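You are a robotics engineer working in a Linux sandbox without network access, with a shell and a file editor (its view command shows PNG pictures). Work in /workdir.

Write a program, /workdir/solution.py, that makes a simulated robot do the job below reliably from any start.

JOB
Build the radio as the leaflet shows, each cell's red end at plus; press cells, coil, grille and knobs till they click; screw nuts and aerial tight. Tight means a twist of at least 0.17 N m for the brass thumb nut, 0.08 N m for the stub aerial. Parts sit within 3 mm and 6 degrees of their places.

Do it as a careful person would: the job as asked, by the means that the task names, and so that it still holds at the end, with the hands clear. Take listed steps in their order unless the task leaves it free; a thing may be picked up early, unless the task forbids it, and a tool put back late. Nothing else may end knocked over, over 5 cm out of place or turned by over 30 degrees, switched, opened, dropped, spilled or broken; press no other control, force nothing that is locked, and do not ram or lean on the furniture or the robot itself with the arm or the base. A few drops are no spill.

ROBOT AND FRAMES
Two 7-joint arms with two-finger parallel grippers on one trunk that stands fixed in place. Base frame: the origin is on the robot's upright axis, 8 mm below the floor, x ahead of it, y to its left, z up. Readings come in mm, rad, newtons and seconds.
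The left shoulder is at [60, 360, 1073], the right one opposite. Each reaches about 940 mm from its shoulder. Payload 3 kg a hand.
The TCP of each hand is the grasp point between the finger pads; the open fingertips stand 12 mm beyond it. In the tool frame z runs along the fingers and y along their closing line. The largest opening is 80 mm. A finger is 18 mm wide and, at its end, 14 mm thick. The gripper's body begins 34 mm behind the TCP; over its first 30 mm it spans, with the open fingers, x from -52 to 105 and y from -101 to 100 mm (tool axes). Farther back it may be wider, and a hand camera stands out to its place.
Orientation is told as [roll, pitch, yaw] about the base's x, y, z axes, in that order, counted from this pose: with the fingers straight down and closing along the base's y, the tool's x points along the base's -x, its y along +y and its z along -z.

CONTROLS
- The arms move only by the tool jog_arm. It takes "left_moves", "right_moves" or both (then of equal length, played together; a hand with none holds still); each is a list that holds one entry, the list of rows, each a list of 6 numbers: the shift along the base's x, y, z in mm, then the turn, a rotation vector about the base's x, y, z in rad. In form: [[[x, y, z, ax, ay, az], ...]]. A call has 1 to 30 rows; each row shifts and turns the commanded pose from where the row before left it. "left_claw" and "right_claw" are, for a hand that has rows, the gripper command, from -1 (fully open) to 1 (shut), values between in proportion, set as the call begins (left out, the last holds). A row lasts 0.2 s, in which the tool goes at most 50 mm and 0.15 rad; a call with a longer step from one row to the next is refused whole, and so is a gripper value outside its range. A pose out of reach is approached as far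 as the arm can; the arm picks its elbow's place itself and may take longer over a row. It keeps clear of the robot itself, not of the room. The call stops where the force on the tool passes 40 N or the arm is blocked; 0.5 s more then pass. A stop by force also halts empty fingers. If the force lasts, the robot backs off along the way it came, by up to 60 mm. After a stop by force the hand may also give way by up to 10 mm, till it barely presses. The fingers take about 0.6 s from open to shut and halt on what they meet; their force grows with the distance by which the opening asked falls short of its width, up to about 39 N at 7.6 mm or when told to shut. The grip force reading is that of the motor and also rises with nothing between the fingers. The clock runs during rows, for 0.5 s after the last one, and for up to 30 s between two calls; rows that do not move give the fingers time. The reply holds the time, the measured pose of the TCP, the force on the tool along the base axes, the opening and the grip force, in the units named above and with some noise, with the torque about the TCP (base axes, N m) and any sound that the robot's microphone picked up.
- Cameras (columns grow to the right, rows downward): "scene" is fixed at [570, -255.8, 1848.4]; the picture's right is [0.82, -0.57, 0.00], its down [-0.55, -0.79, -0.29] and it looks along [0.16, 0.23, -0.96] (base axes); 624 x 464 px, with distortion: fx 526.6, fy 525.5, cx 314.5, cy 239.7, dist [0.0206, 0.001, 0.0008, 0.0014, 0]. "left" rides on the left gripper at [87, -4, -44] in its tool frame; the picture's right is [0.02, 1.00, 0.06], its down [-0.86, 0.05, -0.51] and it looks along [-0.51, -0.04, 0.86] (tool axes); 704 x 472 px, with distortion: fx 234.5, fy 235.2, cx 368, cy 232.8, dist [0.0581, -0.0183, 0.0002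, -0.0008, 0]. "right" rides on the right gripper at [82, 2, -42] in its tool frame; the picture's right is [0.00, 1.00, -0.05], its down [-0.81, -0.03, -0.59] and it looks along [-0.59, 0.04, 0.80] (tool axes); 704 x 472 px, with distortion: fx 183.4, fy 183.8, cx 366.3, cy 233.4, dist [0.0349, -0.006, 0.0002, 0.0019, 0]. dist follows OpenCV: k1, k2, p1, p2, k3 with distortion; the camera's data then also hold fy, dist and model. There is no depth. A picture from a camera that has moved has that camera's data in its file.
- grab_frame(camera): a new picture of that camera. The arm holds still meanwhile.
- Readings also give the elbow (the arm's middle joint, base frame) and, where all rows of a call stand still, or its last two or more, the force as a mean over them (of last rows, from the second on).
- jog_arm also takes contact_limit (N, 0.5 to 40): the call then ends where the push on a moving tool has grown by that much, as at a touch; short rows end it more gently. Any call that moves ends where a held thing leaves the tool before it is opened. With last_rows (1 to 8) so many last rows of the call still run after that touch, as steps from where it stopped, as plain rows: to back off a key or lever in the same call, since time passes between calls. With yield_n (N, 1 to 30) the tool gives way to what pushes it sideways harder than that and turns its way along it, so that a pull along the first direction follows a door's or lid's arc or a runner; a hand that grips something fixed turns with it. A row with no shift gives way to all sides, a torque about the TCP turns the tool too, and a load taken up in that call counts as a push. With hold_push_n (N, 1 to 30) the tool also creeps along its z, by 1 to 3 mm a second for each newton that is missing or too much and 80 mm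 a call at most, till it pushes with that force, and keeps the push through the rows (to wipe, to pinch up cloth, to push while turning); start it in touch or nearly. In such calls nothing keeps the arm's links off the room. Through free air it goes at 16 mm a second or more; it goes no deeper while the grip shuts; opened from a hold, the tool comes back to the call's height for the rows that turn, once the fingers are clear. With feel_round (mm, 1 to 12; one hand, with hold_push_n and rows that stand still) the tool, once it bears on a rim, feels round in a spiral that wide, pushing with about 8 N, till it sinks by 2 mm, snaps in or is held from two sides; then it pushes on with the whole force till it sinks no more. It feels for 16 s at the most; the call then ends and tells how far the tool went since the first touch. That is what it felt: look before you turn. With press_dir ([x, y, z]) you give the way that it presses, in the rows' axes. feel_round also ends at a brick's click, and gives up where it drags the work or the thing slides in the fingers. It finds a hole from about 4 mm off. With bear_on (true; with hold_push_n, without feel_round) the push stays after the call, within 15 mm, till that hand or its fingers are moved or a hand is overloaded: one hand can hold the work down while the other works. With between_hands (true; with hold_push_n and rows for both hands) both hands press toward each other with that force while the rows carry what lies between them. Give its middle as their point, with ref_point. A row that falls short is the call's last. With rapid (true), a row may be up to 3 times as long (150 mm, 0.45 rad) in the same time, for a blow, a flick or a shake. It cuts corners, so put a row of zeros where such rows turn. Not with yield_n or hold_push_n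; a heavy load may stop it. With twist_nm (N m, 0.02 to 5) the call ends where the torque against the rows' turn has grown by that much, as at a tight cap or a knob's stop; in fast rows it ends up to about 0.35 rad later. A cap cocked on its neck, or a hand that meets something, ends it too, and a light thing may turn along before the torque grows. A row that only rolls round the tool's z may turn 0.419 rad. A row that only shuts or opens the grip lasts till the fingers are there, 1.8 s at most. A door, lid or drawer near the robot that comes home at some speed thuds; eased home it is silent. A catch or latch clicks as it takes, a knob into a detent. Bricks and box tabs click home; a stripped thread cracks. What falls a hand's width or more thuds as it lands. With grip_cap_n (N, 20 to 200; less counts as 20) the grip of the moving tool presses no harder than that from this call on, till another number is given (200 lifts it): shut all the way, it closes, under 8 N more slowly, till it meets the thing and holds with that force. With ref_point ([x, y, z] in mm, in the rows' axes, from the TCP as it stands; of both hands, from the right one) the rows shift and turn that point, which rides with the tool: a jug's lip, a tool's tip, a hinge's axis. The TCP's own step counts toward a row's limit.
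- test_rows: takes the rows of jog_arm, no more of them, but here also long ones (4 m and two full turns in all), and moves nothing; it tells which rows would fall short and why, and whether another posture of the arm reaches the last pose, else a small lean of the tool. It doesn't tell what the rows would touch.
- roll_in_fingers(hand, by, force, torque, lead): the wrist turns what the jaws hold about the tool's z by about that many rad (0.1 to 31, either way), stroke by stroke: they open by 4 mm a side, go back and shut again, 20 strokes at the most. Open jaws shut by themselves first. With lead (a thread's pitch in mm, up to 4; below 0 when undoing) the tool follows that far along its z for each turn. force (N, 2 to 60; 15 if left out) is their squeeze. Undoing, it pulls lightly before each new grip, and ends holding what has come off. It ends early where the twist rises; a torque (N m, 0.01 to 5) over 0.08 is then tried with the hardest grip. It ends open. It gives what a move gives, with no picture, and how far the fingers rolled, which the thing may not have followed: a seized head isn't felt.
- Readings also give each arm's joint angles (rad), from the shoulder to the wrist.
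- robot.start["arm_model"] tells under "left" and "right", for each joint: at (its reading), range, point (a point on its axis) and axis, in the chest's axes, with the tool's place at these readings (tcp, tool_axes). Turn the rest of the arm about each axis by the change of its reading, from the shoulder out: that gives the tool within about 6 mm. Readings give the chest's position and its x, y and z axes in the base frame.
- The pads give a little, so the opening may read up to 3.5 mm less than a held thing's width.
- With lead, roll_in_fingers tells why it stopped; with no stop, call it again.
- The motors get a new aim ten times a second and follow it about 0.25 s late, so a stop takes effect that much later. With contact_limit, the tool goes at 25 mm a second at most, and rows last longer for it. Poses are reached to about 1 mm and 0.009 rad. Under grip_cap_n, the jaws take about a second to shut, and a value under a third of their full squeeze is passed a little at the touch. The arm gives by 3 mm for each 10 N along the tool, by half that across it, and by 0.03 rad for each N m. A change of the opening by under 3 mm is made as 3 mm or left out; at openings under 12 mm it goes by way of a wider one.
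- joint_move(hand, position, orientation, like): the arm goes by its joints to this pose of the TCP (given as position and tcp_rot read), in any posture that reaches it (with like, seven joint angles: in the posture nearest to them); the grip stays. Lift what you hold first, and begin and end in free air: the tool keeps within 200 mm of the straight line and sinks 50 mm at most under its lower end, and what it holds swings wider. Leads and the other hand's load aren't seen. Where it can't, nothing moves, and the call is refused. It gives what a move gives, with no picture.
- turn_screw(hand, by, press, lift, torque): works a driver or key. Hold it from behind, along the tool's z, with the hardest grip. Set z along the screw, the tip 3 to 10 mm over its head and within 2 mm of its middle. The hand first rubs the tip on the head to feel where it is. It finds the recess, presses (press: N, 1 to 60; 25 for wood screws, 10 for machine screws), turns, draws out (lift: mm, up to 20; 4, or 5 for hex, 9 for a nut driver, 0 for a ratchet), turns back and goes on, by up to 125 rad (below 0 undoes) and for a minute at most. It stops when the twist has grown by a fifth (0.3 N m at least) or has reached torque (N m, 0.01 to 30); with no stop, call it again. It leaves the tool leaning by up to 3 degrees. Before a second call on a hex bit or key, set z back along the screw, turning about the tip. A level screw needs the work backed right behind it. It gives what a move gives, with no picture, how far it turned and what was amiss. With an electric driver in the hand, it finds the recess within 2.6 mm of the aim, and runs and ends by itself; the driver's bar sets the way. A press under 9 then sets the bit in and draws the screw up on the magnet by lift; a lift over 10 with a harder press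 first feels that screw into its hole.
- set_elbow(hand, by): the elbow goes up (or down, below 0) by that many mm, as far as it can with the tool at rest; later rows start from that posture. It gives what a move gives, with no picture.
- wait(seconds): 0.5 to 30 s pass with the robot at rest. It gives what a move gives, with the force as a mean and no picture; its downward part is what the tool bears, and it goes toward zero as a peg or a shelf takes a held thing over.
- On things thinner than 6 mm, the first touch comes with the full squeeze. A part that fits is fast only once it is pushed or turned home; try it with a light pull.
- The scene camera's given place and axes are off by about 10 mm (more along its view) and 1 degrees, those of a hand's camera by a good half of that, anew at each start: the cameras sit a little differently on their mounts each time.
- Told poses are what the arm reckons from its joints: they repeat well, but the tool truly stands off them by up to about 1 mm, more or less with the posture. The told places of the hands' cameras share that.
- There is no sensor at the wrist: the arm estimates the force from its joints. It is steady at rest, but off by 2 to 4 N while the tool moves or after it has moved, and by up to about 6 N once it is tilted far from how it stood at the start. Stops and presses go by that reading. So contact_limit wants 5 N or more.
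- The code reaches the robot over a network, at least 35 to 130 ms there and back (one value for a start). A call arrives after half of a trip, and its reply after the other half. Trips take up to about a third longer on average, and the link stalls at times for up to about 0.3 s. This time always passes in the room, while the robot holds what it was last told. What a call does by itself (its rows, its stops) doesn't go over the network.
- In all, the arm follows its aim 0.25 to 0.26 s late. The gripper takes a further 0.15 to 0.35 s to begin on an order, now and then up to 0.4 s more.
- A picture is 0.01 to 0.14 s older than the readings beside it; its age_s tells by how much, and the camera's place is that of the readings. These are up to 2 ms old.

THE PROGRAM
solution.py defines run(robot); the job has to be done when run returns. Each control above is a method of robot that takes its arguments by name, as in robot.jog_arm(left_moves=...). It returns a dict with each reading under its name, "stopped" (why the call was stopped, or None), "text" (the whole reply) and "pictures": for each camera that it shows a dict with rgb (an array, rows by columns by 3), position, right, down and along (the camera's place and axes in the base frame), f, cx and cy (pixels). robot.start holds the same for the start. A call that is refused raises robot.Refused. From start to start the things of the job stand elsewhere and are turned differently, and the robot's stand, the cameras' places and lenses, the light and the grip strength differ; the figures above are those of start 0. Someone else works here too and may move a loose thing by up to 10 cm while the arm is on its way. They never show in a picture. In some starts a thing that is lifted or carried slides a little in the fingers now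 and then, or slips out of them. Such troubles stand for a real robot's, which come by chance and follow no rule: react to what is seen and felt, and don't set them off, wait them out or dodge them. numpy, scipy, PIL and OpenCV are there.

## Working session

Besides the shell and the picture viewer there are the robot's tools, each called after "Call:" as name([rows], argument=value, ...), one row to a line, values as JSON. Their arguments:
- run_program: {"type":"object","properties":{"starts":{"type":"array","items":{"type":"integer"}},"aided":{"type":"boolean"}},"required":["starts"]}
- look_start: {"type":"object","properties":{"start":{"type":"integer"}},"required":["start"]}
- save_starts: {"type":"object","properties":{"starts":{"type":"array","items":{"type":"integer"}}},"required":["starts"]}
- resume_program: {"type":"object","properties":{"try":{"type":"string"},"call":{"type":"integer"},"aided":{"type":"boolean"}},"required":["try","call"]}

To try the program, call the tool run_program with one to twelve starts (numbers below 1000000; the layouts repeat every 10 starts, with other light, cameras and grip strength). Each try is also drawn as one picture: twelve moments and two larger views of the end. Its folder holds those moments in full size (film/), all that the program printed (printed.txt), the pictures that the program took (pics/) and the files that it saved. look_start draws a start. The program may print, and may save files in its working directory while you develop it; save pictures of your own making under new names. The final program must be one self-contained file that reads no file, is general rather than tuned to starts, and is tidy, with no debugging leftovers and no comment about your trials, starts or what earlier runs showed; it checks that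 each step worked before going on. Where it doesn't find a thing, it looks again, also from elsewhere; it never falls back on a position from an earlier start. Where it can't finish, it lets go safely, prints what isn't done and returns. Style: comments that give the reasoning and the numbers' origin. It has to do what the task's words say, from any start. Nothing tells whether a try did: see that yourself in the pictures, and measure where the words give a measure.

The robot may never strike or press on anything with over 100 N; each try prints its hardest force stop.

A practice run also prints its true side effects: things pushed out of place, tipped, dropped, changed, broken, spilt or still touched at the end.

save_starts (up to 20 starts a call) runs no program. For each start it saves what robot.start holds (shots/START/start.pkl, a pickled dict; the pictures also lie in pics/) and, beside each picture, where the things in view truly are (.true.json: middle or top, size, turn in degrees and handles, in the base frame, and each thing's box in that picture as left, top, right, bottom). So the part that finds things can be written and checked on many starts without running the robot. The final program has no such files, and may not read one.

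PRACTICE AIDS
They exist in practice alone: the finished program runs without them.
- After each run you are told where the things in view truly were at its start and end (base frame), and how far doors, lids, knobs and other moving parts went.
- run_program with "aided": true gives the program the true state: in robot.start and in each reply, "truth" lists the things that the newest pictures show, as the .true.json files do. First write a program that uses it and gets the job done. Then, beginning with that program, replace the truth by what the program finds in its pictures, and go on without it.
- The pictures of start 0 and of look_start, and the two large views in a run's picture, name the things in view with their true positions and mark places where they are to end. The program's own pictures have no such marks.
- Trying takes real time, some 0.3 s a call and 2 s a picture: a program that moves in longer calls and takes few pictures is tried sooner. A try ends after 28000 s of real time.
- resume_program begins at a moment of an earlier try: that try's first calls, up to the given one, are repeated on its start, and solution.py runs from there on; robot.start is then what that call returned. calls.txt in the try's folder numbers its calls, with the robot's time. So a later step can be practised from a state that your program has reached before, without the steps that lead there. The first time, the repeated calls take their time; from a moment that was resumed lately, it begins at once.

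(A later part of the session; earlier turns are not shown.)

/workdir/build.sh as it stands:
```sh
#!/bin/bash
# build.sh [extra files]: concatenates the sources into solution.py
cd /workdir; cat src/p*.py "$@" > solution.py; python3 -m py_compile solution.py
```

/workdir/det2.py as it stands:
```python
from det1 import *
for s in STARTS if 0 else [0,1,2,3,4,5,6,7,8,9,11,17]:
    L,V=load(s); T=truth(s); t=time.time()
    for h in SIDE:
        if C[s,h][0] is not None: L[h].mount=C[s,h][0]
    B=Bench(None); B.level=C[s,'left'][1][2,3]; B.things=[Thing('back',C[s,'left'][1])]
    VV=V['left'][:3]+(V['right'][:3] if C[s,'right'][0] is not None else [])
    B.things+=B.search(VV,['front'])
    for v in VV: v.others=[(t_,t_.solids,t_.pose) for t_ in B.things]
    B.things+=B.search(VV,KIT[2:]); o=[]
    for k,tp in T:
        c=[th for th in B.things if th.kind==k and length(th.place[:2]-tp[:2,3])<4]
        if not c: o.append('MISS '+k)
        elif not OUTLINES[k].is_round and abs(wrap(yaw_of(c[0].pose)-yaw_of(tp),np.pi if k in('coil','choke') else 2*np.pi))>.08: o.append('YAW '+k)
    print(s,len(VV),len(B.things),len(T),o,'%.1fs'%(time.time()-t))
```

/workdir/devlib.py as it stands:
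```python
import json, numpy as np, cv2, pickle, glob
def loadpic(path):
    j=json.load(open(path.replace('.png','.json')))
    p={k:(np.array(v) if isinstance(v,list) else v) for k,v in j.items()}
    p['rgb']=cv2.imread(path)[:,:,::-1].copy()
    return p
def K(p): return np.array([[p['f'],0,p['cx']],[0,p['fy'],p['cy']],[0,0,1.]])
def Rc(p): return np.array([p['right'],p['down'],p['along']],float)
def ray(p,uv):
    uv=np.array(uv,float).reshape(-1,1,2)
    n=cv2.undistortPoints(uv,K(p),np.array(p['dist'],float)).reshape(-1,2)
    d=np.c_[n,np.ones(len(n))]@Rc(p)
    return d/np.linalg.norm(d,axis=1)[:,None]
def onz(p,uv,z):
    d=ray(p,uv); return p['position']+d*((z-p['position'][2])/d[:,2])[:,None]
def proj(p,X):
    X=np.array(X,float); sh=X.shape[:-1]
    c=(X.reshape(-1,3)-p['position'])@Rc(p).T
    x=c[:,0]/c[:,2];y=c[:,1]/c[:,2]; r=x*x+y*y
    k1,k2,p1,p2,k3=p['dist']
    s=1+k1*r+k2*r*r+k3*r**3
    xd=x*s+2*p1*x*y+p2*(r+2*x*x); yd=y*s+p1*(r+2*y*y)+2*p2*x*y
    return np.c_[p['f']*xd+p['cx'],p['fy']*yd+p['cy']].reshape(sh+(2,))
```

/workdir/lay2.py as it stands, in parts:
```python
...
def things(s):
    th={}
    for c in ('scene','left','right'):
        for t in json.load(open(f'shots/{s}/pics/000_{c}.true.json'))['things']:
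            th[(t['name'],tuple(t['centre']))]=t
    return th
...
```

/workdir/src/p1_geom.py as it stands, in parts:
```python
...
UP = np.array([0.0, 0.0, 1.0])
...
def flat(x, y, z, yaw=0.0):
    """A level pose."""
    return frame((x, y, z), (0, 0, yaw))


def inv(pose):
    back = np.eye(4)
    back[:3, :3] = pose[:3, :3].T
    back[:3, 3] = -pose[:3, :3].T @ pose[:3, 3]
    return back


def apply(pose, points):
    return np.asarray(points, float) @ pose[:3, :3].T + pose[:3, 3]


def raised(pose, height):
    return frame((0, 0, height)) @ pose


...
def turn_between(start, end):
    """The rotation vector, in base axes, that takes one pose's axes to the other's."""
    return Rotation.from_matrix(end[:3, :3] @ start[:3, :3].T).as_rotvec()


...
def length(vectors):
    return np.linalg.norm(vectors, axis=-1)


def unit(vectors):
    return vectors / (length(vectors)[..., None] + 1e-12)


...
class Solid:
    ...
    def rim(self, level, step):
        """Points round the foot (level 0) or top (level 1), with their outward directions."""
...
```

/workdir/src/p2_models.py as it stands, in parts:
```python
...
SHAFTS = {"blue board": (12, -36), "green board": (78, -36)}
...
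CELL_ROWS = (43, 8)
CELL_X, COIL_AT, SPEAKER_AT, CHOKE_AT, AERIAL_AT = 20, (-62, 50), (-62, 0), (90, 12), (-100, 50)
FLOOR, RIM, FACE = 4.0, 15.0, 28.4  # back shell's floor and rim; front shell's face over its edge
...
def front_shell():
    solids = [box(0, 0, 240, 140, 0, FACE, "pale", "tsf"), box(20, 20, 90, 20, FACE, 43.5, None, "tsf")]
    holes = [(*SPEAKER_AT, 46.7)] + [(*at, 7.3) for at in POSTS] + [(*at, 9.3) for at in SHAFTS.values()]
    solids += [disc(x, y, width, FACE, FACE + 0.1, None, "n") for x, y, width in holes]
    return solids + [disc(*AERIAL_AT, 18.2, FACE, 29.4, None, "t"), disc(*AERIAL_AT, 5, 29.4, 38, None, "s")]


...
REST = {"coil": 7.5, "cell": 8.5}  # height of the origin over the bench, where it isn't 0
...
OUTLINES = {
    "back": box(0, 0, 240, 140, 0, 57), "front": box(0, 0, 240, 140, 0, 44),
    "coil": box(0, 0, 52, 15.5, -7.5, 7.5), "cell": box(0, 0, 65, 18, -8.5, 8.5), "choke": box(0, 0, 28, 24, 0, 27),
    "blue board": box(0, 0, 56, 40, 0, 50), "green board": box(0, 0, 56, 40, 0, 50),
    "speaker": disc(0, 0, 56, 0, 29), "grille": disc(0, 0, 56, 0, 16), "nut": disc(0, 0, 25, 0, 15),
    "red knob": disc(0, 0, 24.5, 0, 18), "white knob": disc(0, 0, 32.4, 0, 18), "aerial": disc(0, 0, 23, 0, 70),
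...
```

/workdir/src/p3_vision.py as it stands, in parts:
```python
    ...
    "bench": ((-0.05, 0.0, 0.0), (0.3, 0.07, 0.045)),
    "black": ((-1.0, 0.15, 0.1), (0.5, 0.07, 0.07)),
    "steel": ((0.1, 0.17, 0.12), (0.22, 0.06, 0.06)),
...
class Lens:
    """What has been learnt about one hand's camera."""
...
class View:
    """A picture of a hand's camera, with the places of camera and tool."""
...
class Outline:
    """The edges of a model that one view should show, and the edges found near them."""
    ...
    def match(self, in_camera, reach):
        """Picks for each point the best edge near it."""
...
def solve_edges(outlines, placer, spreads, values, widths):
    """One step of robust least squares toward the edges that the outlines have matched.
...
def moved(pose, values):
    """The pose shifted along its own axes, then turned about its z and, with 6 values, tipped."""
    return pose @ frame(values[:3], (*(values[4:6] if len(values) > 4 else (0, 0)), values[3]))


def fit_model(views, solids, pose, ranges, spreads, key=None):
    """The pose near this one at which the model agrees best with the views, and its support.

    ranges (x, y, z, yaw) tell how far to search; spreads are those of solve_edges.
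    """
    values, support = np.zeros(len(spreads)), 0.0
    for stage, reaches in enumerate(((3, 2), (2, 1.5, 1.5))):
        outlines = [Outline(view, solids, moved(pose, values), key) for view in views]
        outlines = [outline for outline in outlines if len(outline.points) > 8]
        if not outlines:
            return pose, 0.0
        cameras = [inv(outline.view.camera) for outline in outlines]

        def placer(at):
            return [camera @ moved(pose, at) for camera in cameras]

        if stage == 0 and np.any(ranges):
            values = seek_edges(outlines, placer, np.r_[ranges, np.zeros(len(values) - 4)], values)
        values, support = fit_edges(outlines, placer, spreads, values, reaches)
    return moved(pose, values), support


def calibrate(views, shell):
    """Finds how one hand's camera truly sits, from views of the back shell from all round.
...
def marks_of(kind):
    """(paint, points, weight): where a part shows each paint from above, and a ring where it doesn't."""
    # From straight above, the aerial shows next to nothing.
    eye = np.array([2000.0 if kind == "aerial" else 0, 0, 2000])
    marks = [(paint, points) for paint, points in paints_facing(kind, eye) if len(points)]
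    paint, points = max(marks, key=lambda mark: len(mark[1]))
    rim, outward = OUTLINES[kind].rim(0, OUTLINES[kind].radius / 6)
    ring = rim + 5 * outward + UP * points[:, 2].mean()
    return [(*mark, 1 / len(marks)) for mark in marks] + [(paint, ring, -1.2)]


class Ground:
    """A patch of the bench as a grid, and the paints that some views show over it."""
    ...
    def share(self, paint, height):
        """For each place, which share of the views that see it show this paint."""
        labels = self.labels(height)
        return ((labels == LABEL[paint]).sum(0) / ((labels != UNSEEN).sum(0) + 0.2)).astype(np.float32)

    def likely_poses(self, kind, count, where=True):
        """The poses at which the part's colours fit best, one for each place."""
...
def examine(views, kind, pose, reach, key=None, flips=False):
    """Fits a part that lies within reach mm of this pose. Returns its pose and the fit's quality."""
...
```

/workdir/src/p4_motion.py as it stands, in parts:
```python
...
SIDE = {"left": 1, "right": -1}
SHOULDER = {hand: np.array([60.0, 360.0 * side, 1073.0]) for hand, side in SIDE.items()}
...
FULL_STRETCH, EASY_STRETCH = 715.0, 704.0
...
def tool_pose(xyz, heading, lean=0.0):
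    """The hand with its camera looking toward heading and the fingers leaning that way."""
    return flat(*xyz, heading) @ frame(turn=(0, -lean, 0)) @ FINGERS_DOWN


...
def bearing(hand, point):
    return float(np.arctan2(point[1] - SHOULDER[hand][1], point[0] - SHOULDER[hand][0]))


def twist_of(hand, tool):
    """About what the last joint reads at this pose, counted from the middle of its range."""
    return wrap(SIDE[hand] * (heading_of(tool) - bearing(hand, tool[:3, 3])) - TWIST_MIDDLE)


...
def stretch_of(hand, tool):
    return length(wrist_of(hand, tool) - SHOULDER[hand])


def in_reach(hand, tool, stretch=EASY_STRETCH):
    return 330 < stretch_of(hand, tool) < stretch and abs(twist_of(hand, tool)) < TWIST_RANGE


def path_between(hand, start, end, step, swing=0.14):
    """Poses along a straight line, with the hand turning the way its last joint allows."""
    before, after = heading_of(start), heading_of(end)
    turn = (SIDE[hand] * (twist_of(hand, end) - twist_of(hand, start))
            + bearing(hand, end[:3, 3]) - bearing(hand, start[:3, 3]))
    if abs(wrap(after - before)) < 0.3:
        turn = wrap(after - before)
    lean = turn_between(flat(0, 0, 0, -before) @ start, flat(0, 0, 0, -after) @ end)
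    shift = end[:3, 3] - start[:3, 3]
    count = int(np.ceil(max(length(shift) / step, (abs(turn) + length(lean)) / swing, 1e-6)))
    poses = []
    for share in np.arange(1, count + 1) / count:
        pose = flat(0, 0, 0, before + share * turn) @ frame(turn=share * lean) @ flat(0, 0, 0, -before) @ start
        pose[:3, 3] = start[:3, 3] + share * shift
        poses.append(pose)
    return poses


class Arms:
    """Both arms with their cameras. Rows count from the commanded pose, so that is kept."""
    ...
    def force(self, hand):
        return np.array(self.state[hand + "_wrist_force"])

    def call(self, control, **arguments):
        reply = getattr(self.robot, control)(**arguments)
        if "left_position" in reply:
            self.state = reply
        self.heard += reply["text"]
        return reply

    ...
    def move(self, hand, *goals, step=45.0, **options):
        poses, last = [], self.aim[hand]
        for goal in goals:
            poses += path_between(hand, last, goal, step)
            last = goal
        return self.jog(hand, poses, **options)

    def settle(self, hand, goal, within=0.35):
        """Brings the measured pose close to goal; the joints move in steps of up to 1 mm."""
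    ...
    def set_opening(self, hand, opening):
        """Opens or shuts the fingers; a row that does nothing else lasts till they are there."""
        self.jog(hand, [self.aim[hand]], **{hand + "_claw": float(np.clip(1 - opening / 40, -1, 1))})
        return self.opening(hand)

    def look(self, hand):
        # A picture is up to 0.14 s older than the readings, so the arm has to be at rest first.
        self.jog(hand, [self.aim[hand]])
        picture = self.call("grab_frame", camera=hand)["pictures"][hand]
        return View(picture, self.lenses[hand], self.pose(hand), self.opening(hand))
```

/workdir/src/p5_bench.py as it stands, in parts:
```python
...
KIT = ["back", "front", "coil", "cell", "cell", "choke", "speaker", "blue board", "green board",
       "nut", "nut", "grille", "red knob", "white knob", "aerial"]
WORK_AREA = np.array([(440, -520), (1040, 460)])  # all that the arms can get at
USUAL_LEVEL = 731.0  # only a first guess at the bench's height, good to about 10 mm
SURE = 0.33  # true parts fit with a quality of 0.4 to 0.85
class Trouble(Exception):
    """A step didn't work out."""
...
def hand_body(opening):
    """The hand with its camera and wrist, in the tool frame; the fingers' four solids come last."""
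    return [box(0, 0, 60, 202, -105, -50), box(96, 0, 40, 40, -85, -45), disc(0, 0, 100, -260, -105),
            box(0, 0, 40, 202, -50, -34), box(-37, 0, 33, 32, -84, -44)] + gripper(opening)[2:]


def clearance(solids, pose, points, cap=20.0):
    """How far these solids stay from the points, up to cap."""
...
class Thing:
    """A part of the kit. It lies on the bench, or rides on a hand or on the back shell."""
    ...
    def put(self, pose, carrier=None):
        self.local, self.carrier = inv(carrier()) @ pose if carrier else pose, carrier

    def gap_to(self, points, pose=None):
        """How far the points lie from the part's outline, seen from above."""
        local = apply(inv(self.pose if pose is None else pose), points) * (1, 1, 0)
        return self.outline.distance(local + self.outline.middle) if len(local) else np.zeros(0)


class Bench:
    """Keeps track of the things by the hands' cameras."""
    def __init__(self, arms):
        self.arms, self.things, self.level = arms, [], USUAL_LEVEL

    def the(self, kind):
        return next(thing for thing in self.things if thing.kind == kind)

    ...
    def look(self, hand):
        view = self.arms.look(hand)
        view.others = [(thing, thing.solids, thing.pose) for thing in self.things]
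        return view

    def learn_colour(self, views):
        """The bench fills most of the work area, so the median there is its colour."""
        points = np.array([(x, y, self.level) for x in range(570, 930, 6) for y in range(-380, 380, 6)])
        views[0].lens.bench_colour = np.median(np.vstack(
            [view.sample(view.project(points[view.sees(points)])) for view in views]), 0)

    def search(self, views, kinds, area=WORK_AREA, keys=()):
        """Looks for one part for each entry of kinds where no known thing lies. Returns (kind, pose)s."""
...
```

```bash
cd /workdir && python3 - <<'EOF'
s=open('src/p3_vision.py').read()
s=s.replace('''    "black": ((-1.0''','''    "scuff": ((0.17, 0.17, -0.03), (0.15, 0.06, 0.06)),
    "black": ((-1.0''')
s=s.replace('''def fit_model(views, solids, pose, ranges, spreads, key=None):
    """The pose near this one at which the model agrees best with the views, and its support.

    ranges (x, y, z, yaw) tell how far to search; spreads are those of solve_edges.
    """
    values, support = np.zeros(len(spreads)), 0.0
    for stage, reaches in enumerate(((3, 2), (2, 1.5, 1.5))):
        outlines = [Outline(view, solids, moved(pose, values), key) for view in views]
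''','''def fit_model(views, solids, pose, ranges, spreads, key=None, axes=None):
    """The pose near this one at which the model agrees best with the views, and its support.

    ranges tell how far to search and spreads how far off it may plausibly be: along x, y, z
    and about z, x, y of axes (if none are given, the model's own).
    """
    axes = pose if axes is None else axes
    values, support, offset = np.zeros(len(spreads)), 0.0, inv(axes) @ pose
    for stage, reaches in enumerate(((3, 2), (2, 1.5, 1.5))):
        outlines = [Outline(view, solids, moved(axes, values) @ offset, key) for view in views]
''').replace('''            return [camera @ moved(pose, at) for camera in cameras]
''','''            return [camera @ moved(axes, at) @ offset for camera in cameras]
''').replace('np.r_[ranges, np.zeros(len(values) - 4)]','np.r_[ranges, np.zeros(len(values) - len(ranges))]').replace('''    return moved(pose, values), support


def calibrate''','''    return moved(axes, values) @ offset, support


def calibrate''')
open('src/p3_vision.py','w').write(s)
s=open('src/p2_models.py').read()
s=s.replace('0, FACE, "pale", "tsf")','0, FACE, (None, "pale"), "tsf")')
open('src/p2_models.py','w').write(s)
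s=open('src/p4_motion.py').read()
s=s.replace('''def path_between(''','''def within_reach(hand, tool, stretch=EASY_STRETCH):
    """The pose, drawn in toward the shoulder as far as is needed."""
    tool = tool.copy()
    for _ in range(100):
        if stretch_of(hand, tool) >= stretch:
            tool[:2, 3] += 3 * unit(SHOULDER[hand][:2] - tool[:2, 3])
    return tool


def path_between(''')
s=s.replace('''        picture = self.call("grab_frame", camera=hand)["pictures"][hand]
''','''        picture = self.call("grab_frame", camera=hand)["pictures"][hand]
        # Small errors add up in the count of the commanded pose; at rest the readings put it right.
        now = self.pose(hand)
        if length(now[:3, 3] - self.aim[hand][:3, 3]) > 2 or length(turn_between(now, self.aim[hand])) > 0.02:
            self.aim[hand] = now
''')
open('src/p4_motion.py','w').write(s)
s=open('src/p5_bench.py').read()
s=s.replace('''        self.arms, self.things, self.level = arms, [], USUAL_LEVEL
''','''        self.arms, self.things, self.level = arms, [], USUAL_LEVEL
        self.clutter = np.zeros((0, 3))
''')
s+='''
    def map_ground(self, views):
        """Notes where the bench is bare, and where other things (the leaflet, tools) stand."""
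        ground = self.ground = Ground(views, *WORK_AREA, self.level, 5)
        points, shape = ground.points.reshape(-1, 3), ground.points.shape[:2]
        bare = sum(ground.share(paint, 0) for paint in ("bench", "scuff")) > 0.3
        bare |= np.any([thing.gap_to(points) < 12 for thing in self.things], 0).reshape(shape)
        bare = cv2.medianBlur(bare.astype(np.uint8), 3)
        # Specks on the floor or the next table aren't bench: that is the one large patch.
        _, patches, stats, _ = cv2.connectedComponentsWithStats(bare, connectivity=4)
        self.bare = patches == 1 + stats[1:, cv2.CC_STAT_AREA].argmax()
        # What lies behind the bench's front edge and isn't bare is taken to rise as steeply as
        # the leaflet, which leans back by 20 degrees.
        covered = np.maximum.accumulate(self.bare, 0) & ~self.bare
        depth = cv2.distanceTransform(covered.astype(np.uint8), cv2.DIST_L2, 3) * ground.step
        self.clutter = ground.points[covered] + np.outer(np.minimum(20 + 2.7 * depth[covered], 250), UP)

    def refit(self, views, thing, reach):
        """Measures a thing again where it should be. Returns whether it is there."""
        pose, quality = examine(views, thing.kind, thing.pose, reach, thing)
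        if quality > SURE:
            thing.put(pose, thing.carrier)
        return quality > SURE
'''
open('src/p5_bench.py','w').write(s)
EOF
cat > src/p6_hands.py <<'EOF'


# ---------------------------------------------------------------- handling

PARKED = {hand: tool_pose((450, 470 * side, 1020), 0) for hand, side in SIDE.items()}
OTHER = {"left": "right", "right": "left"}
ALL_ROUND = np.arange(24) * np.pi / 12
TIP = 12.0  # the fingertips stand this far beyond the TCP
# How each part is held to be fitted: the TCP's place in the part's frame, then the headings
# with the part's width between the fingers. The heights keep the fingertips off the bench and
# the seat, and the hand's body (34 mm behind the TCP) over posts, shafts and aerial.
GRIPS = {
    "coil": ((0, 0, 7.5), [(0, 15.5), (np.pi, 15.5)]),
    "cell": ((0, 0, 7), [(0, 17.5), (np.pi, 17.5)]),
    "choke": ((0, 0, 26), [(0, 24), (np.pi, 24), (np.pi / 2, 28), (-np.pi / 2, 28)]),
    "speaker": ((0, 0, 30), [(heading, 56) for heading in ALL_ROUND]),
    "blue board": ((0, 0, 23), [(heading, 18) for heading in ALL_ROUND[::6]]),
    "green board": ((0, 0, 23), [(heading, 18) for heading in ALL_ROUND[::6]]),
    "front": ((0, 20, 43), [(0, 20), (np.pi, 20)]),
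    "nut": ((0, 0, 16), [(heading, 25) for heading in ALL_ROUND]),
    "grille": ((0, 0, 19), [(heading, 56) for heading in ALL_ROUND]),
    "red knob": ((0, 0, 17), [(heading, 23.5) for heading in ALL_ROUND]),
    "white knob": ((0, 0, 17), [(heading, 31.5) for heading in ALL_ROUND]),
    "aerial": ((0, 0, 46), [(heading, 11.5) for heading in ALL_ROUND]),
}


def upright_grips(kind):
    """(the tool in the part's frame, the part's width) for each way to hold it."""
    point, headings = GRIPS[kind]
    return [(tool_pose(point, heading), width) for heading, width in headings]


@functools.cache
def hand_corners(opening):
    return np.vstack([apply(solid.pose, solid.rim(level, 12)[0]) for solid in hand_body(opening) for level in (0, 1)])


class Hands:
    """What the hands can do with a thing."""

    def __init__(self, robot):
        self.arms = Arms(robot)
        self.bench = Bench(self.arms)
        self.held = {hand: None for hand in SIDE}

    # ---- choosing poses

    def room(self, tool, opening, cloud):
        """How far the hand stays from the cloud and from the bench."""
        opening = round(opening)
        over_bench = apply(tool, hand_corners(opening))[:, 2].min() - self.bench.level
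        return min(clearance(hand_body(opening), tool, cloud), 3 * over_bench)

    def cost(self, hand, tool, opening, cloud, stretch=EASY_STRETCH):
        """How awkward a pose is; infinite where it can't be taken."""
        room = self.room(tool, opening, cloud) if in_reach(hand, tool, stretch) else 0
        if room < 0.5:
            return np.inf
        crowded = max(0, 10 - clearance(hand_body(round(opening)), tool, self.bench.clutter))
        return (10 / min(room, 10) + 0.3 * crowded + max(0, stretch_of(hand, tool) - 690) / 15
                + 0.1 * twist_of(hand, tool) ** 2)

    # ---- getting about

    def go(self, hand, *goals, **options):
        stop = self.arms.move(hand, *goals, **options)
        if stop:
            raise Trouble(f"the {hand} arm was stopped: {stop}")

    def travel(self, hand, goal):
        """Goes to goal over everything, and no higher than that takes: a slip then does no harm."""
        arms, load = self.arms, self.held[hand]
        start, opening = arms.aim[hand], arms.opening(hand)
        cloud = self.bench.cloud(load) if self.bench.things else np.zeros((0, 3))
        for height in np.arange(min(start[2, 3], goal[2, 3]), self.bench.level + 300, 12):
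            ends = [raised(pose, max(0, height - pose[2, 3])) for pose in (start, goal)]
            path = [within_reach(hand, pose, FULL_STRETCH)
                    for pose in ends[:1] + path_between(hand, *ends, 30 if load else 45)]
            # The arm lags and cuts corners, so the way needs more room than its ends do.
            if all(self.room(pose, opening, cloud) > 8 and
                   (not load or clearance(load.solids, pose @ load.local, cloud) > 8 and
                    (pose @ load.local)[2, 3] > self.bench.level + 10 + REST.get(load.kind, 0))
                   for pose in [path[0]] + path_between(hand, *ends, 10)):
                break
        for leg in (path[:1], path[1:], [goal]):
            if length(leg[-1][:3, 3] - arms.aim[hand][:3, 3]) + 50 * length(turn_between(leg[-1], arms.aim[hand])) > 0.5:
                self.go(hand, *leg)

    def park(self, hand):
        if length(self.arms.aim[hand][:3, 3] - PARKED[hand][:3, 3]) > 20:
            self.travel(hand, PARKED[hand])

    def look_from(self, hand, tool):
        self.park(OTHER[hand])
        self.travel(hand, within_reach(hand, tool))
        return self.bench.look(hand)

    def lower(self, hand, depth, limit=6, step=1.5):
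        """Goes straight down by depth or till it touches. Returns whether it touched."""
        return bool(self.arms.move(hand, raised(self.arms.aim[hand], -depth), step=step, contact_limit=limit))

    # ---- taking and leaving

    def approach(self, hand, thing, choose):
        """Finds the thing from close by and stops just over it. Returns the grip that choose() gave."""
        arms, bench = self.arms, self.bench
        self.park(OTHER[hand])
        for _ in range(4):
            grip, width = choose()
            over = thing.outline.height + thing.outline.pose[2, 3] - grip[2, 3] + TIP + 6
            over = 25 if thing.outline.radius > 100 else max(over, 20)
            self.travel(hand, within_reach(hand, raised(thing.pose @ grip, over + 70), FULL_STRETCH))
            if abs(arms.opening(hand) - min(width + 40, 80)) > 4:
                arms.set_opening(hand, width + 40)
            first = bench.look(hand)
            if not bench.refit([first], thing, 6):
                self.find_again(hand, thing, first)
                continue
            self.travel(hand, raised(thing.pose @ grip, over))
            second = bench.look(hand)
            if bench.refit([second], thing, 2) and bench.refit([first, second], thing, 0):
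                return grip, width
        raise Trouble(f"the {thing.kind} wasn't found where it was seen")

    def find_again(self, hand, thing, view):
        raise Trouble(f"lost {thing.kind}")

    def take(self, hand, thing, choose):
        arms = self.arms
        grip, width = self.approach(hand, thing, choose)
        goal = thing.pose @ grip
        arms.set_opening(hand, width + 14)
        above = arms.aim[hand][2, 3] - goal[2, 3]
        self.go(hand, raised(goal, above))
        if arms.move(hand, goal, step=5, contact_limit=8):
            raise Trouble(f"the fingers met something on the way down to the {thing.kind}")
        arms.settle(hand, goal, 0.6)
        before = thing.pose
        held = arms.set_opening(hand, 0)
        print("  took", thing.kind, "width", width, "opening", held, "grip", arms.state[hand + "_grip_force"])
        if not width - 5 < held < width + 2.5:
            arms.set_opening(hand, width + 14)
            raise Trouble(f"the fingers shut to {held} mm on the {thing.kind}")
        # The fingers bring the thing to their middle and square to their faces.
        local = inv(arms.pose(hand)) @ before
        meant = inv(grip)
        meant[[0, 2], 3] = local[[0, 2], 3]
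        thing.local, thing.carrier = meant, functools.partial(arms.pose, hand)
        self.held[hand] = thing
        return width

    def check_hold(self, hand, view):
        """Measures how the thing sits in the fingers."""
        thing = self.held[hand]
        pose, support = fit_model([view], thing.solids, thing.pose, (2, 0, 2), (0.3, 0.3, 0.1, 0.003, 0.001, 0.003),
                                  thing, view.tool)
        change = inv(view.tool) @ pose @ inv(thing.local)
        print("  hold", np.round(change[:3, 3], 2), np.round(Rotation.from_matrix(change[:3, :3]).as_rotvec(), 3), "sup %.2f" % support)
        thing.put(pose, thing.carrier)

    def release(self, hand, width, carrier=None):
        thing = self.held[hand]
        pose = thing.pose
        self.arms.set_opening(hand, width + 5)
        self.held[hand] = None
        thing.put(pose, carrier)
EOF
cat > src/p7_job.py <<'EOF'


# ---------------------------------------------------------------- the job

SURVEY = ((570, 280, 1000), (770, 270, 980), (620, 40, 1000))  # for the left hand; the right mirrors it
# Views of the back shell from all round: (turn from the arm's bearing, lean, mm back, mm up).
ROUND_THE_SHELL = ((0, 0.5, 60, 115), (1.3, -0.1, 0, 130), (-1.3, -0.1, 0, 130), (-2.7, -0.35, -10, 130))
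LID = RIM + FACE  # the front shell's face over the back shell's underside


class Builder(Hands):
    def survey(self):
        arms, bench = self.arms, self.bench
        views = {}
        for hand in SIDE:
            self.park(hand)
        for hand, side in SIDE.items():
            views[hand] = [self.look_from(hand, tool_pose((x, y * side, z), 0)) for x, y, z in SURVEY]
            bench.learn_colour(views[hand])
        every = views["left"] + views["right"]
        shell = Ground(every, *WORK_AREA, bench.level, 8).likely_poses("back", 1)[0]
        levels = []
        for hand in ("right", "left"):
            close = views[hand][-1:]
            for turn, lean, back, up in ROUND_THE_SHELL:
                heading = bearing(hand, shell[:3, 3]) + SIDE[hand] * turn
                close.append(self.look_from(hand, tool_pose(apply(flat(*shell[:3, 3], heading), (-back, 0, up)), heading, lean)))
            for _ in range(3):
                mount, shell, support = calibrate(close, shell)
                arms.lenses[hand].mount = arms.lenses[hand].mount @ mount
            print(hand, "calibrated", np.round(arms.lenses[hand].mount[:3, 3], 1), np.round(shell[:3, 3], 1), "%.2f" % support)
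            levels.append(shell[2, 3])
        bench.level = np.mean(levels)
        bench.things = [Thing("back", shell)]
        for kinds in (KIT[1:2], KIT[2:]):
            for view in every:
                view.others = [(thing, thing.solids, thing.pose) for thing in bench.things]
            bench.things += bench.search(every, kinds)
        bench.map_ground(every)
        print("found", len(bench.things))
EOF
cat > devrun.py <<'EOF'


# ---- dev only
import pickle, json, os, base64, time, traceback
NAME={'radio back shell':'back','red choke':'choke','round radio speaker':'speaker','blue radio board':'blue board','green radio board':'green board','radio front shell':'front','copper aerial coil':'coil','purple laptop cell':'cell','brass thumb nut':'nut','black speaker grille':'grille','red radio knob':'red knob','white radio knob':'white knob','stub aerial':'aerial'}
def extra(r): return ' | '.join(l for l in r['text'].split('\n') if l.strip() and not re.match(r'(left_|right_|chest|left j|right j|time)',l))
def brief(r,h):
    return '%s %s rpy %s F %s T %s op %s g %s %s'%(r['time'],r[h+'_position'],r[h+'_tcp_rot'],r[h+'_wrist_force'],r[h+'_ft_torque'],r[h+'_opening'],r[h+'_grip_force'],extra(r))
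_call=Arms.call; NCALL=[0]; LOG=open('log.txt','w')
def _logged(self,control,**a):
    r=_call(self,control,**a); NCALL[0]+=1
    h=a.get('hand') or a.get('camera') or ('left' if 'left_moves' in a else 'right')
    rows=a.get(h+'_moves'); o={k:v for k,v in a.items() if not k.endswith('_moves')}
    LOG.write('%d %s %s %s %s -> %s\n'%(NCALL[0],control,h,'%dr %s'%(len(rows[0]),np.round(np.sum(rows[0],0),2).tolist()) if rows else '',o,brief(r,h) if control!='grab_frame' and 'time' in r else '')); LOG.flush()
    return r
Arms.call=_logged
_print=print
def print(*a,**k):
    _print('[%d]'%NCALL[0],*a,**k); _print('   #',*a,file=LOG)
_look=Bench.look
def _look2(self,hand):
    v=_look(self,hand)
    pickle.dump(dict(tool=v.tool,opening=self.arms.opening(hand),hand=hand,mount=v.lens.mount,colour=v.lens.bench_colour,level=self.level,told=v.told,things=[(t.kind,t.pose,t.fitted,t.carrier is not None and not t.fitted) for t in self.things]),open('view%04d.pkl'%NCALL[0],'wb'))
    return v
Bench.look=_look2
def snap(B):
    b=B.bench
    pickle.dump(dict(n=NCALL[0],aim=B.arms.aim,lenses={h:(l.mount,l.bench_colour) for h,l in B.arms.lenses.items()},level=b.level,clutter=b.clutter,bare=b.bare,things=[(t.kind,t.pose,t.fitted) for t in b.things],extra=getattr(B,'memo',None)),open('snap%04d.pkl'%NCALL[0],'wb'))
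    print('snap')
def restore(B,d):
    b=B.bench; NCALL[0]=d['n']; B.arms.aim=d['aim']; b.level=d['level']; b.clutter=d['clutter']; b.bare=d['bare']
    b.ground=Ground([],*WORK_AREA,b.level,5)
    for h,(m,c) in d['lenses'].items(): B.arms.lenses[h].mount=m; B.arms.lenses[h].bench_colour=c
    for k,p,f in d['things']:
        t=Thing(k,p); b.things.append(t)
        if f and k!='back': t.fitted=True; t.put(p,lambda: b.things[0].pose)
EOF
cat > ex3.py <<'EOF'
def try_fit(B,hand,thing,seat,entry,press=0):
    A,b=B.arms,B.bench; back=b.things[0]; k=thing.kind
    flips=ALL_ROUND if thing.outline.is_round else (0,np.pi) if k in('coil','choke') else (0,)
    def best_seat(local,width):
        cloud=b.cloud(thing)
        return min(((B.cost(hand,raised(back.pose@seat@flat(0,0,0,f)@inv(local),entry*(k in('coil','cell'))),width+5,cloud),f) for f in flips))
    def choose():
        cloud=b.cloud(thing); G=upright_grips(k)
        c=[B.cost(hand,thing.pose@g,w+14,cloud)+(0 if thing.outline.is_round else best_seat(inv(g),w)[0]) for g,w in G]
        print(k,'costs',np.round(c[:4],1)); return G[int(np.argmin(c))]
    width=B.take(hand,thing,choose)
    c,f=best_seat(thing.local,width); seat=seat@flat(0,0,0,f)
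    goal=lambda: back.pose@seat@inv(thing.local)
    B.travel(hand,raised(goal(),entry+5))
    v=b.look(hand); B.check_hold(hand,v)
    old=back.pose; p,sup=fit_model([v],back.solids,back.pose,(2,2,0,0),(1,1,.3,.01),back); back.put(p); print('  shell',np.round((inv(old)@p)[:3,3],2),'%.2f'%sup)
    A.settle(hand,raised(goal(),entry+3))
    off=lambda: np.round((inv(back.pose@seat)@thing.pose)[:3,3],1)
    print('  hover',off())
    t=B.lower(hand,entry+5,6,1); print('  lowered',t,off(),A.force(hand),extra(A.state)[-60:])
    return width,seat,off
def run(robot):
    B=Builder(robot); A,b=B.arms,B.bench
    B.survey(); snap(B); back=b.things[0]; on=lambda: back.pose
    def done(hand,thing,width):
        B.release(hand,width,on); thing.fitted=True; B.go(hand,raised(A.aim[hand],25)); b.look(hand)
    def press(hand,thing):
        A.set_opening(hand,0); top=thing.outline.height/2
        B.lower(hand,30,6,1); z=lambda: round(A.pose(hand)[2,3]-TIP-top-back.pose[2,3],1)
        print('  touch axis z',z(),A.force(hand))
        for i in range(10):
            A.move(hand,raised(A.aim[hand],-1.5)); print('   press',z(),A.force(hand),extra(A.state)[-80:])
            if abs(A.force(hand)[2])>28: break
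        B.go(hand,raised(A.aim[hand],35)); A.set_opening(hand,60); b.look(hand)
    t=b.the('coil'); w,seat,off=try_fit(B,'left',t,flat(*COIL_AT,11.5),14); done('left',t,w); press('left',t); snap(B)
    for t,y in zip([t for t in b.things if t.kind=='cell'],CELL_ROWS):
        w,seat,off=try_fit(B,'left',t,flat(CELL_X,y,12.5),17); done('left',t,w); press('left',t); snap(B)
    for k,h,seat,entry in (('choke','right',flat(*CHOKE_AT,FLOOR),7),('speaker','left',flat(*SPEAKER_AT,FLOOR),12.5),('blue board','left',flat(*SHAFTS['blue board'],7),8)):
        t=b.the(k); w,seat,off=try_fit(B,h,t,seat,entry); done(h,t,w); snap(B)
    B.park('left')
EOF
./build.sh devrun.py ex3.py
```

```text
(no output)
```

Call:
run_program(starts=[3])

```text
start 3: the program crashed; ended at 57 s after 39 calls; force stops 0; side effects: none; picture: runs/009_start3/film.png
truly, at the start (base frame, mm): radio back shell middle [669.0, 46.0, 764.0], turned -90.0 degrees; red choke middle [729.0, -127.0, 749.0], turned 85.0 degrees; round radio speaker middle [776.0, 247.0, 750.0], turned -75.0 degrees; blue radio board middle [767.0, 341.0, 760.0], turned -93.0 degrees; green radio board middle [890.0, 303.0, 760.0], turned -67.0 degrees; radio front shell middle [846.0, -239.0, 757.0], turned -82.0 degrees; copper aerial coil middle [684.0, 348.0, 743.0], turned 101.0 degrees; purple laptop cell middle [556.0, 332.0, 744.0], turned -86.0 degrees; purple laptop cell middle [565.0, 135.0, 744.0], turned 80.0 degrees; brass thumb nut middle [810.0, -52.0, 743.0], turned -110.0 degrees; brass thumb nut middle [627.0, -225.0, 743.0], turned -41.0 degrees; black speaker grille middle [817.0, 184.0, 743.0], turned -64.0 degrees; red radio knob middle [634.0, -152.0, 744.0], turned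 -97.0 degrees; white radio knob middle [670.0, 250.0, 744.0], turned -95.0 degrees; stub aerial middle [632.0, -297.0, 770.0], turned -121.0 degrees; porcelain lamp holder middle [697.0, 588.0, 750.0], turned -142.0 degrees
truly, at the end (base frame, mm): radio back shell middle [669.0, 46.0, 764.0], turned -90.0 degrees; red choke middle [729.0, -127.0, 749.0], turned 85.0 degrees; round radio speaker middle [776.0, 247.0, 750.0], turned -75.0 degrees; blue radio board middle [767.0, 341.0, 760.0], turned -93.0 degrees; green radio board middle [890.0, 303.0, 760.0], turned -67.0 degrees; radio front shell middle [846.0, -239.0, 757.0], turned -82.0 degrees; copper aerial coil middle [684.0, 348.0, 743.0], turned 101.0 degrees; purple laptop cell middle [556.0, 332.0, 744.0], turned -86.0 degrees; purple laptop cell middle [565.0, 135.0, 744.0], turned 80.0 degrees; brass thumb nut middle [810.0, -52.0, 743.0], turned -110.0 degrees; brass thumb nut middle [627.0, -225.0, 743.0], turned -41.0 degrees; black speaker grille middle [817.0, 184.0, 743.0], turned -64.0 degrees; red radio knob middle [634.0, -152.0, 744.0], turned -97.0 degrees; white radio knob middle [670.0, 250.0, 744.0], turned -95.0 degrees; stub aerial middle [632.0, -297.0, 770.0], turned -121.0 degrees; teal block battery middle [681.0, -522.0, 759.0], turned -20.0 degrees
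[33] right calibrated [0. 0. 0.] [ 872. -520.  731.] 0.00
Traceback (most recent call last):
  File "solution.py", line 1236, in run
    B.survey(); snap(B); back=b.things[0]; on=lambda: back.pose
    ~~~~~~~~^^
  File "solution.py", line 1163, in survey
    close.append(self.look_from(hand, tool_pose(apply(flat(*shell[:3, 3], heading), (-back, 0, up)), heading, lean)))
                 ~~~~~~~~~~~~~~^^^^^^^^^^^^^^^^^^^^^^^^^^^^^^^^^^^^^^^^^^^^^^^^^^^^^^^^^^^^^^^^^^^^^^^^^^^^^^^^^^^^^
  File "solution.py", line 1065, in look_from
    self.travel(hand, within_reach(hand, tool))
    ~~~~~~~~~~~^^^^^^^^^^^^^^^^^^^^^^^^^^^^^^^^
  File "solution.py", line 1057, in travel
    self.go(hand, *leg)
    ~~~~~~~^^^^^^^^^^^^
  File "solution.py", line 1038, in go
    raise Trouble(f"the {hand} arm was stopped: {stop}")
<run_path>.Trouble: the left arm was stopped: out of reach
```

```bash
cd /workdir && cat >> eng.py <<'EOF'
def runviews(run,only=None):
    """views of a run by call number, with bench things as they were"""
    import pickle
    d=glob.glob(f'/workdir/runs/{run}*')[0]; P=[p for p in sorted(glob.glob(d+'/pics/*.png'),key=lambda p:int(p.split('/')[-1].split('_')[0])) if not p.split('/')[-1].startswith('000_')]
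    K=sorted(glob.glob(d+'/view*.pkl')); P=P[len(P)-len(K):]; out={}
    for p,k in zip(P,K):
        n=int(k[-8:-4])
        if only is not None and n not in only: continue
        m=pickle.load(open(k,'rb')); L=Lens(); L.mount=m['mount']; L.bench_colour=m['colour']
        v=View(devlib.loadpic(p),L,m['tool'],m['opening']); v.hand=m['hand']; v.level=m['level']; v.path=p
        v.things=[]
        for kind,pose,f,held in m['things']:
            t=Thing(kind,pose); t.fitted=f; t.held=held; v.things.append(t)
        v.others=[(t,t.solids,t.pose) for t in v.things]; out[n]=v
    return out
EOF
ls runs/009_start3 runs/009_start3/pics | head -50; cat > t.py <<'EOF'
from eng import *
V=list(runviews('009').values())
for v in V[:3]: v.lens=V[6].lens if V[6].hand=='left' else None
B=Bench(None)
for vs in (V[:3],V[3:6]):
    L=Lens()
    for v in vs: v.lens=L
    B.learn_colour(vs); print(L.bench_colour)
print([(p,len(q),w) for p,q,w in marks_of('back')])
print([p[:2,3] for p in Ground(V[:6],*WORK_AREA,731,8).likely_poses('back',3)])
print([p[:2,3] for p in Ground(V[:3],*WORK_AREA,731,8).likely_poses('back',3)])
EOF
python3 t.py
```

```text
runs/009_start3:
calls.txt
film
film.png
log.txt
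pics
printed.txt
solution.py
view0005.pkl
view0008.pkl
view0011.pkl
view0015.pkl
view0018.pkl
view0021.pkl
view0024.pkl
view0027.pkl
view0030.pkl
view0033.pkl
view0037.pkl

runs/009_start3/pics:
000_left.json
000_left.png
000_right.json
000_right.png
000_scene.json
000_scene.png
006_left.json
006_left.png
009_left.json
009_left.png
013_left.json
013_left.png
018_right.json
018_right.png
021_right.json
021_right.png
025_right.json
025_right.png
028_right.json
028_right.png
032_right.json
032_right.png
036_right.json
036_right.png
039_right.json
039_right.png
045_left.json
045_left.png
[ 94.92621 131.24786 106.51834]
[101.88017 133.62563 122.49629]
[('brown', 351, 0.3333333333333333), ('blue', 20, 0.3333333333333333), ('green', 20, 0.3333333333333333), ('brown', 32, -1.2)]
[array([ 872., -520.]), array([ 960., -464.]), array([672.,  48.])]
[array([ 880., -520.]), array([672.,  56.]), array([ 800., -456.])]
```

```bash
cd /workdir && python3 - <<'EOF'
s=open('src/p3_vision.py').read()
s=s.replace('''    ring = rim + 5 * outward + UP * points[:, 2].mean()
    return [(*mark, 1 / len(marks)) for mark in marks] + [(paint, ring, -1.2)]
''','''    ring = rim + (3 + OUTLINES[kind].radius / 10) * outward + UP * points[:, 2].mean()
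    weights = np.sqrt([len(mark[1]) for mark in marks])
    return [(*mark, weight) for mark, weight in zip(marks, weights / weights.sum())] + [(paint, ring, -1.2)]
''')
open('src/p3_vision.py','w').write(s)
EOF
python3 t.py; python3 det2.py; ./build.sh devrun.py ex3.py
```

```text
[ 94.92621 131.24786 106.51834]
[101.88017 133.62563 122.49629]
[('brown', 351, np.float64(0.6768602194641059)), ('blue', 20, np.float64(0.16156989026794705)), ('green', 20, np.float64(0.16156989026794705)), ('brown', 32, -1.2)]
[array([672.,  48.]), array([672., 160.]), array([504., 280.])]
[array([672.,  48.]), array([672., 152.]), array([472.,  24.])]
0 6 15 15 [] 3.6s
1 3 15 15 [] 2.5s
2 6 15 15 [] 3.4s
3 6 15 15 [] 3.5s
4 3 15 15 [] 2.5s
5 6 15 15 [] 3.4s
6 6 15 15 [] 3.5s
7 3 14 15 ['MISS speaker', 'MISS coil'] 2.5s
8 6 15 15 [] 3.5s
9 6 15 15 [] 3.4s
11 3 15 15 [] 2.5s
17 3 15 15 [] 2.5s
```

Call:
run_program(starts=[3])

```text
start 3: the program ran to its end; ended at 314 s after 252 calls; force stops 0; side effects: none; picture: runs/010_start3/film.png
truly, at the start (base frame, mm): radio back shell middle [669.0, 46.0, 764.0], turned -90.0 degrees; red choke middle [729.0, -127.0, 749.0], turned 85.0 degrees; round radio speaker middle [776.0, 247.0, 750.0], turned -75.0 degrees; blue radio board middle [767.0, 341.0, 760.0], turned -93.0 degrees; green radio board middle [890.0, 303.0, 760.0], turned -67.0 degrees; radio front shell middle [846.0, -239.0, 757.0], turned -82.0 degrees; copper aerial coil middle [684.0, 348.0, 743.0], turned 101.0 degrees; purple laptop cell middle [556.0, 332.0, 744.0], turned -86.0 degrees; purple laptop cell middle [565.0, 135.0, 744.0], turned 80.0 degrees; brass thumb nut middle [810.0, -52.0, 743.0], turned -110.0 degrees; brass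 thumb nut middle [627.0, -225.0, 743.0], turned -41.0 degrees; black speaker grille middle [817.0, 184.0, 743.0], turned -64.0 degrees; red radio knob middle [634.0, -152.0, 744.0], turned -97.0 degrees; white radio knob middle [670.0, 250.0, 744.0], turned -95.0 degrees; stub aerial middle [632.0, -297.0, 770.0], turned -121.0 degrees; porcelain lamp holder middle [697.0, 588.0, 750.0], turned -142.0 degrees
truly, at the end (base frame, mm): radio back shell middle [671.0, 45.0, 764.0], turned -90.0 degrees; red choke middle [683.0, -46.0, 753.0], turned -90.0 degrees; round radio speaker middle [672.0, 106.0, 762.0], turned -44.0 degrees; blue radio board middle [636.0, 32.0, 768.0], turned -89.0 degrees; green radio board middle [890.0, 303.0, 760.0], turned -67.0 degrees; radio front shell middle [847.0, -239.0, 757.0], turned -83.0 degrees; copper aerial coil middle [721.0, 107.0, 755.0], turned -90.0 degrees; purple laptop cell middle [714.0, 25.0, 756.0], turned -89.0 degrees; purple laptop cell middle [679.0, 25.0, 756.0], turned -89.0 degrees; brass thumb nut middle [810.0, -52.0, 743.0], turned -110.0 degrees; brass thumb nut middle [627.0, -225.0, 743.0], turned -41.0 degrees; black speaker grille middle [817.0, 184.0, 743.0], turned -64.0 degrees; red radio knob middle [634.0, -152.0, 744.0], turned -97.0 degrees; white radio knob middle [670.0, 250.0, 744.0], turned -95.0 degrees; stub aerial middle [632.0, -297.0, 770.0], turned -121.0 degrees; round silver motor middle [633.0, -593.0, 762.0], turned -147.0 degrees
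1
[102]   hold [-0.31  0.15 -0.14] [-0.    -0.002  0.001] sup 0.75
[102]   shell [ 0.02 -0.24  0.01] 0.84
[107]   hover [-0.6  0.  19.9]
[108]   lowered True [-0.3  0.3 14.1] [-0.1  0.   0.4] ose now lies on the row's line, as far along as the tool got
[114]   touch axis z 27.3 [ 2.5 -0.8  0.5]
[115]    press 27.1 [ 2.6 -1.3  2.7] 
[116]    press 27.1 [0.4 0.1 5. ] 
[117]    press 26.8 [ 0.6 -0.2  7.2] 
[118]    press 25.7 [ 0.6 -0.6  8.5] 
[119]    press 25.6 [ 0.4 -0.4 10. ] 
[120]    press 25.6 [-0.6  0.  11.8] 
[121]    press 21.7 [0.5 0.1 8.8] heard: snap
[122]    press 21.0 [ 0.3 -0.2 11.5] 
[123]    press 21.0 [-0.8  0.4 12.9] 
[124]    press 21.0 [-1.7  0.9 15. ] 
[128] snap
[128] cell costs [21.4  inf]
[141]   took cell width 17.5 opening 16.6 grip 28.4
[146]   hold [0.05 0.15 0.04] [-0.    -0.001 -0.001] sup 0.35
[146]   shell [-0.39 -0.21 -0.21] 0.89
[151]   hover [ 0.3  0.7 19.9]
[152]   lowered True [-0.3  0.5 16.9] [ 1.6 -0.4 -1.1] ose now lies on the row's line, as far along as the tool got
[158]   touch axis z 27.5 [0.4 0.7 0. ]
[159]    press 27.4 [0.3 0.7 1.6] 
[160]    press 27.3 [-1.   1.6  5.5] 
[161]    press 26.9 [0.1 1.2 6.8] 
[162]    press 26.3 [0.8 0.4 8.6] 
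[163]    press 25.8 [-0.2  1.4 10.2] 
[164]    press 25.7 [-1.   3.5 13. ] 
[165]    press 21.3 [-0.3  0.1  7.8] heard: snap
[166]    press 20.9 [-1.5  0.4 11. ] 
[167]    press 20.9 [-2.6  0.8 12.6] 
[168]    press 20.8 [-3.7  1.4 14.8] 
[172] snap
[173] choke costs [inf inf inf inf]
[187]   took choke width 24 opening 23.7 grip 28.0
[192]   hold [0.26 0.09 0.05] [-0.     0.001  0.   ] sup 0.73
[192]   shell [ 2.39  1.13 -0.14] 0.43
[195]   hover [-0.  -0.3 10.1]
[196]   lowered True [-0.4 -0.6  1.8] [ 0.5  0.  -0.4] ose now lies on the row's line, as far along as the tool got
[200] snap
[201] speaker costs [1.2 3.  3.1 3.2]
[214]   took speaker width 56 opening 54.7 grip 27.6
[219]   hold [ 0.22 -0.08 -0.14] [ 0.001 -0.005  0.   ] sup 0.85
[219]   shell [-0.76  1.49  0.59] 0.68
[224]   hover [-0.1 -0.4 15.2]
[225]   lowered True [ 0.2 -0.4  8. ] [ 2.8 -1.5 -0.2] ose now lies on the row's line, as far along as the tool got
[229] snap
[229] blue board costs [7.1 3.6 inf 4.3]
[239]   took blue board width 18 opening 17.3 grip 27.9
[244]   hold [0.14 0.14 0.01] [ 0.  0. -0.] sup 0.35
[244]   shell [-0.54 -0.34  0.1 ] 0.83
[245]   hover [ 0.1 -0.3 11.7]
[246]   lowered True [ 0.2 -0.1  6.7] [ 2.  -1.2 -0.7] ose now lies on the row's line, as far along as the tool got
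[250] snap
```

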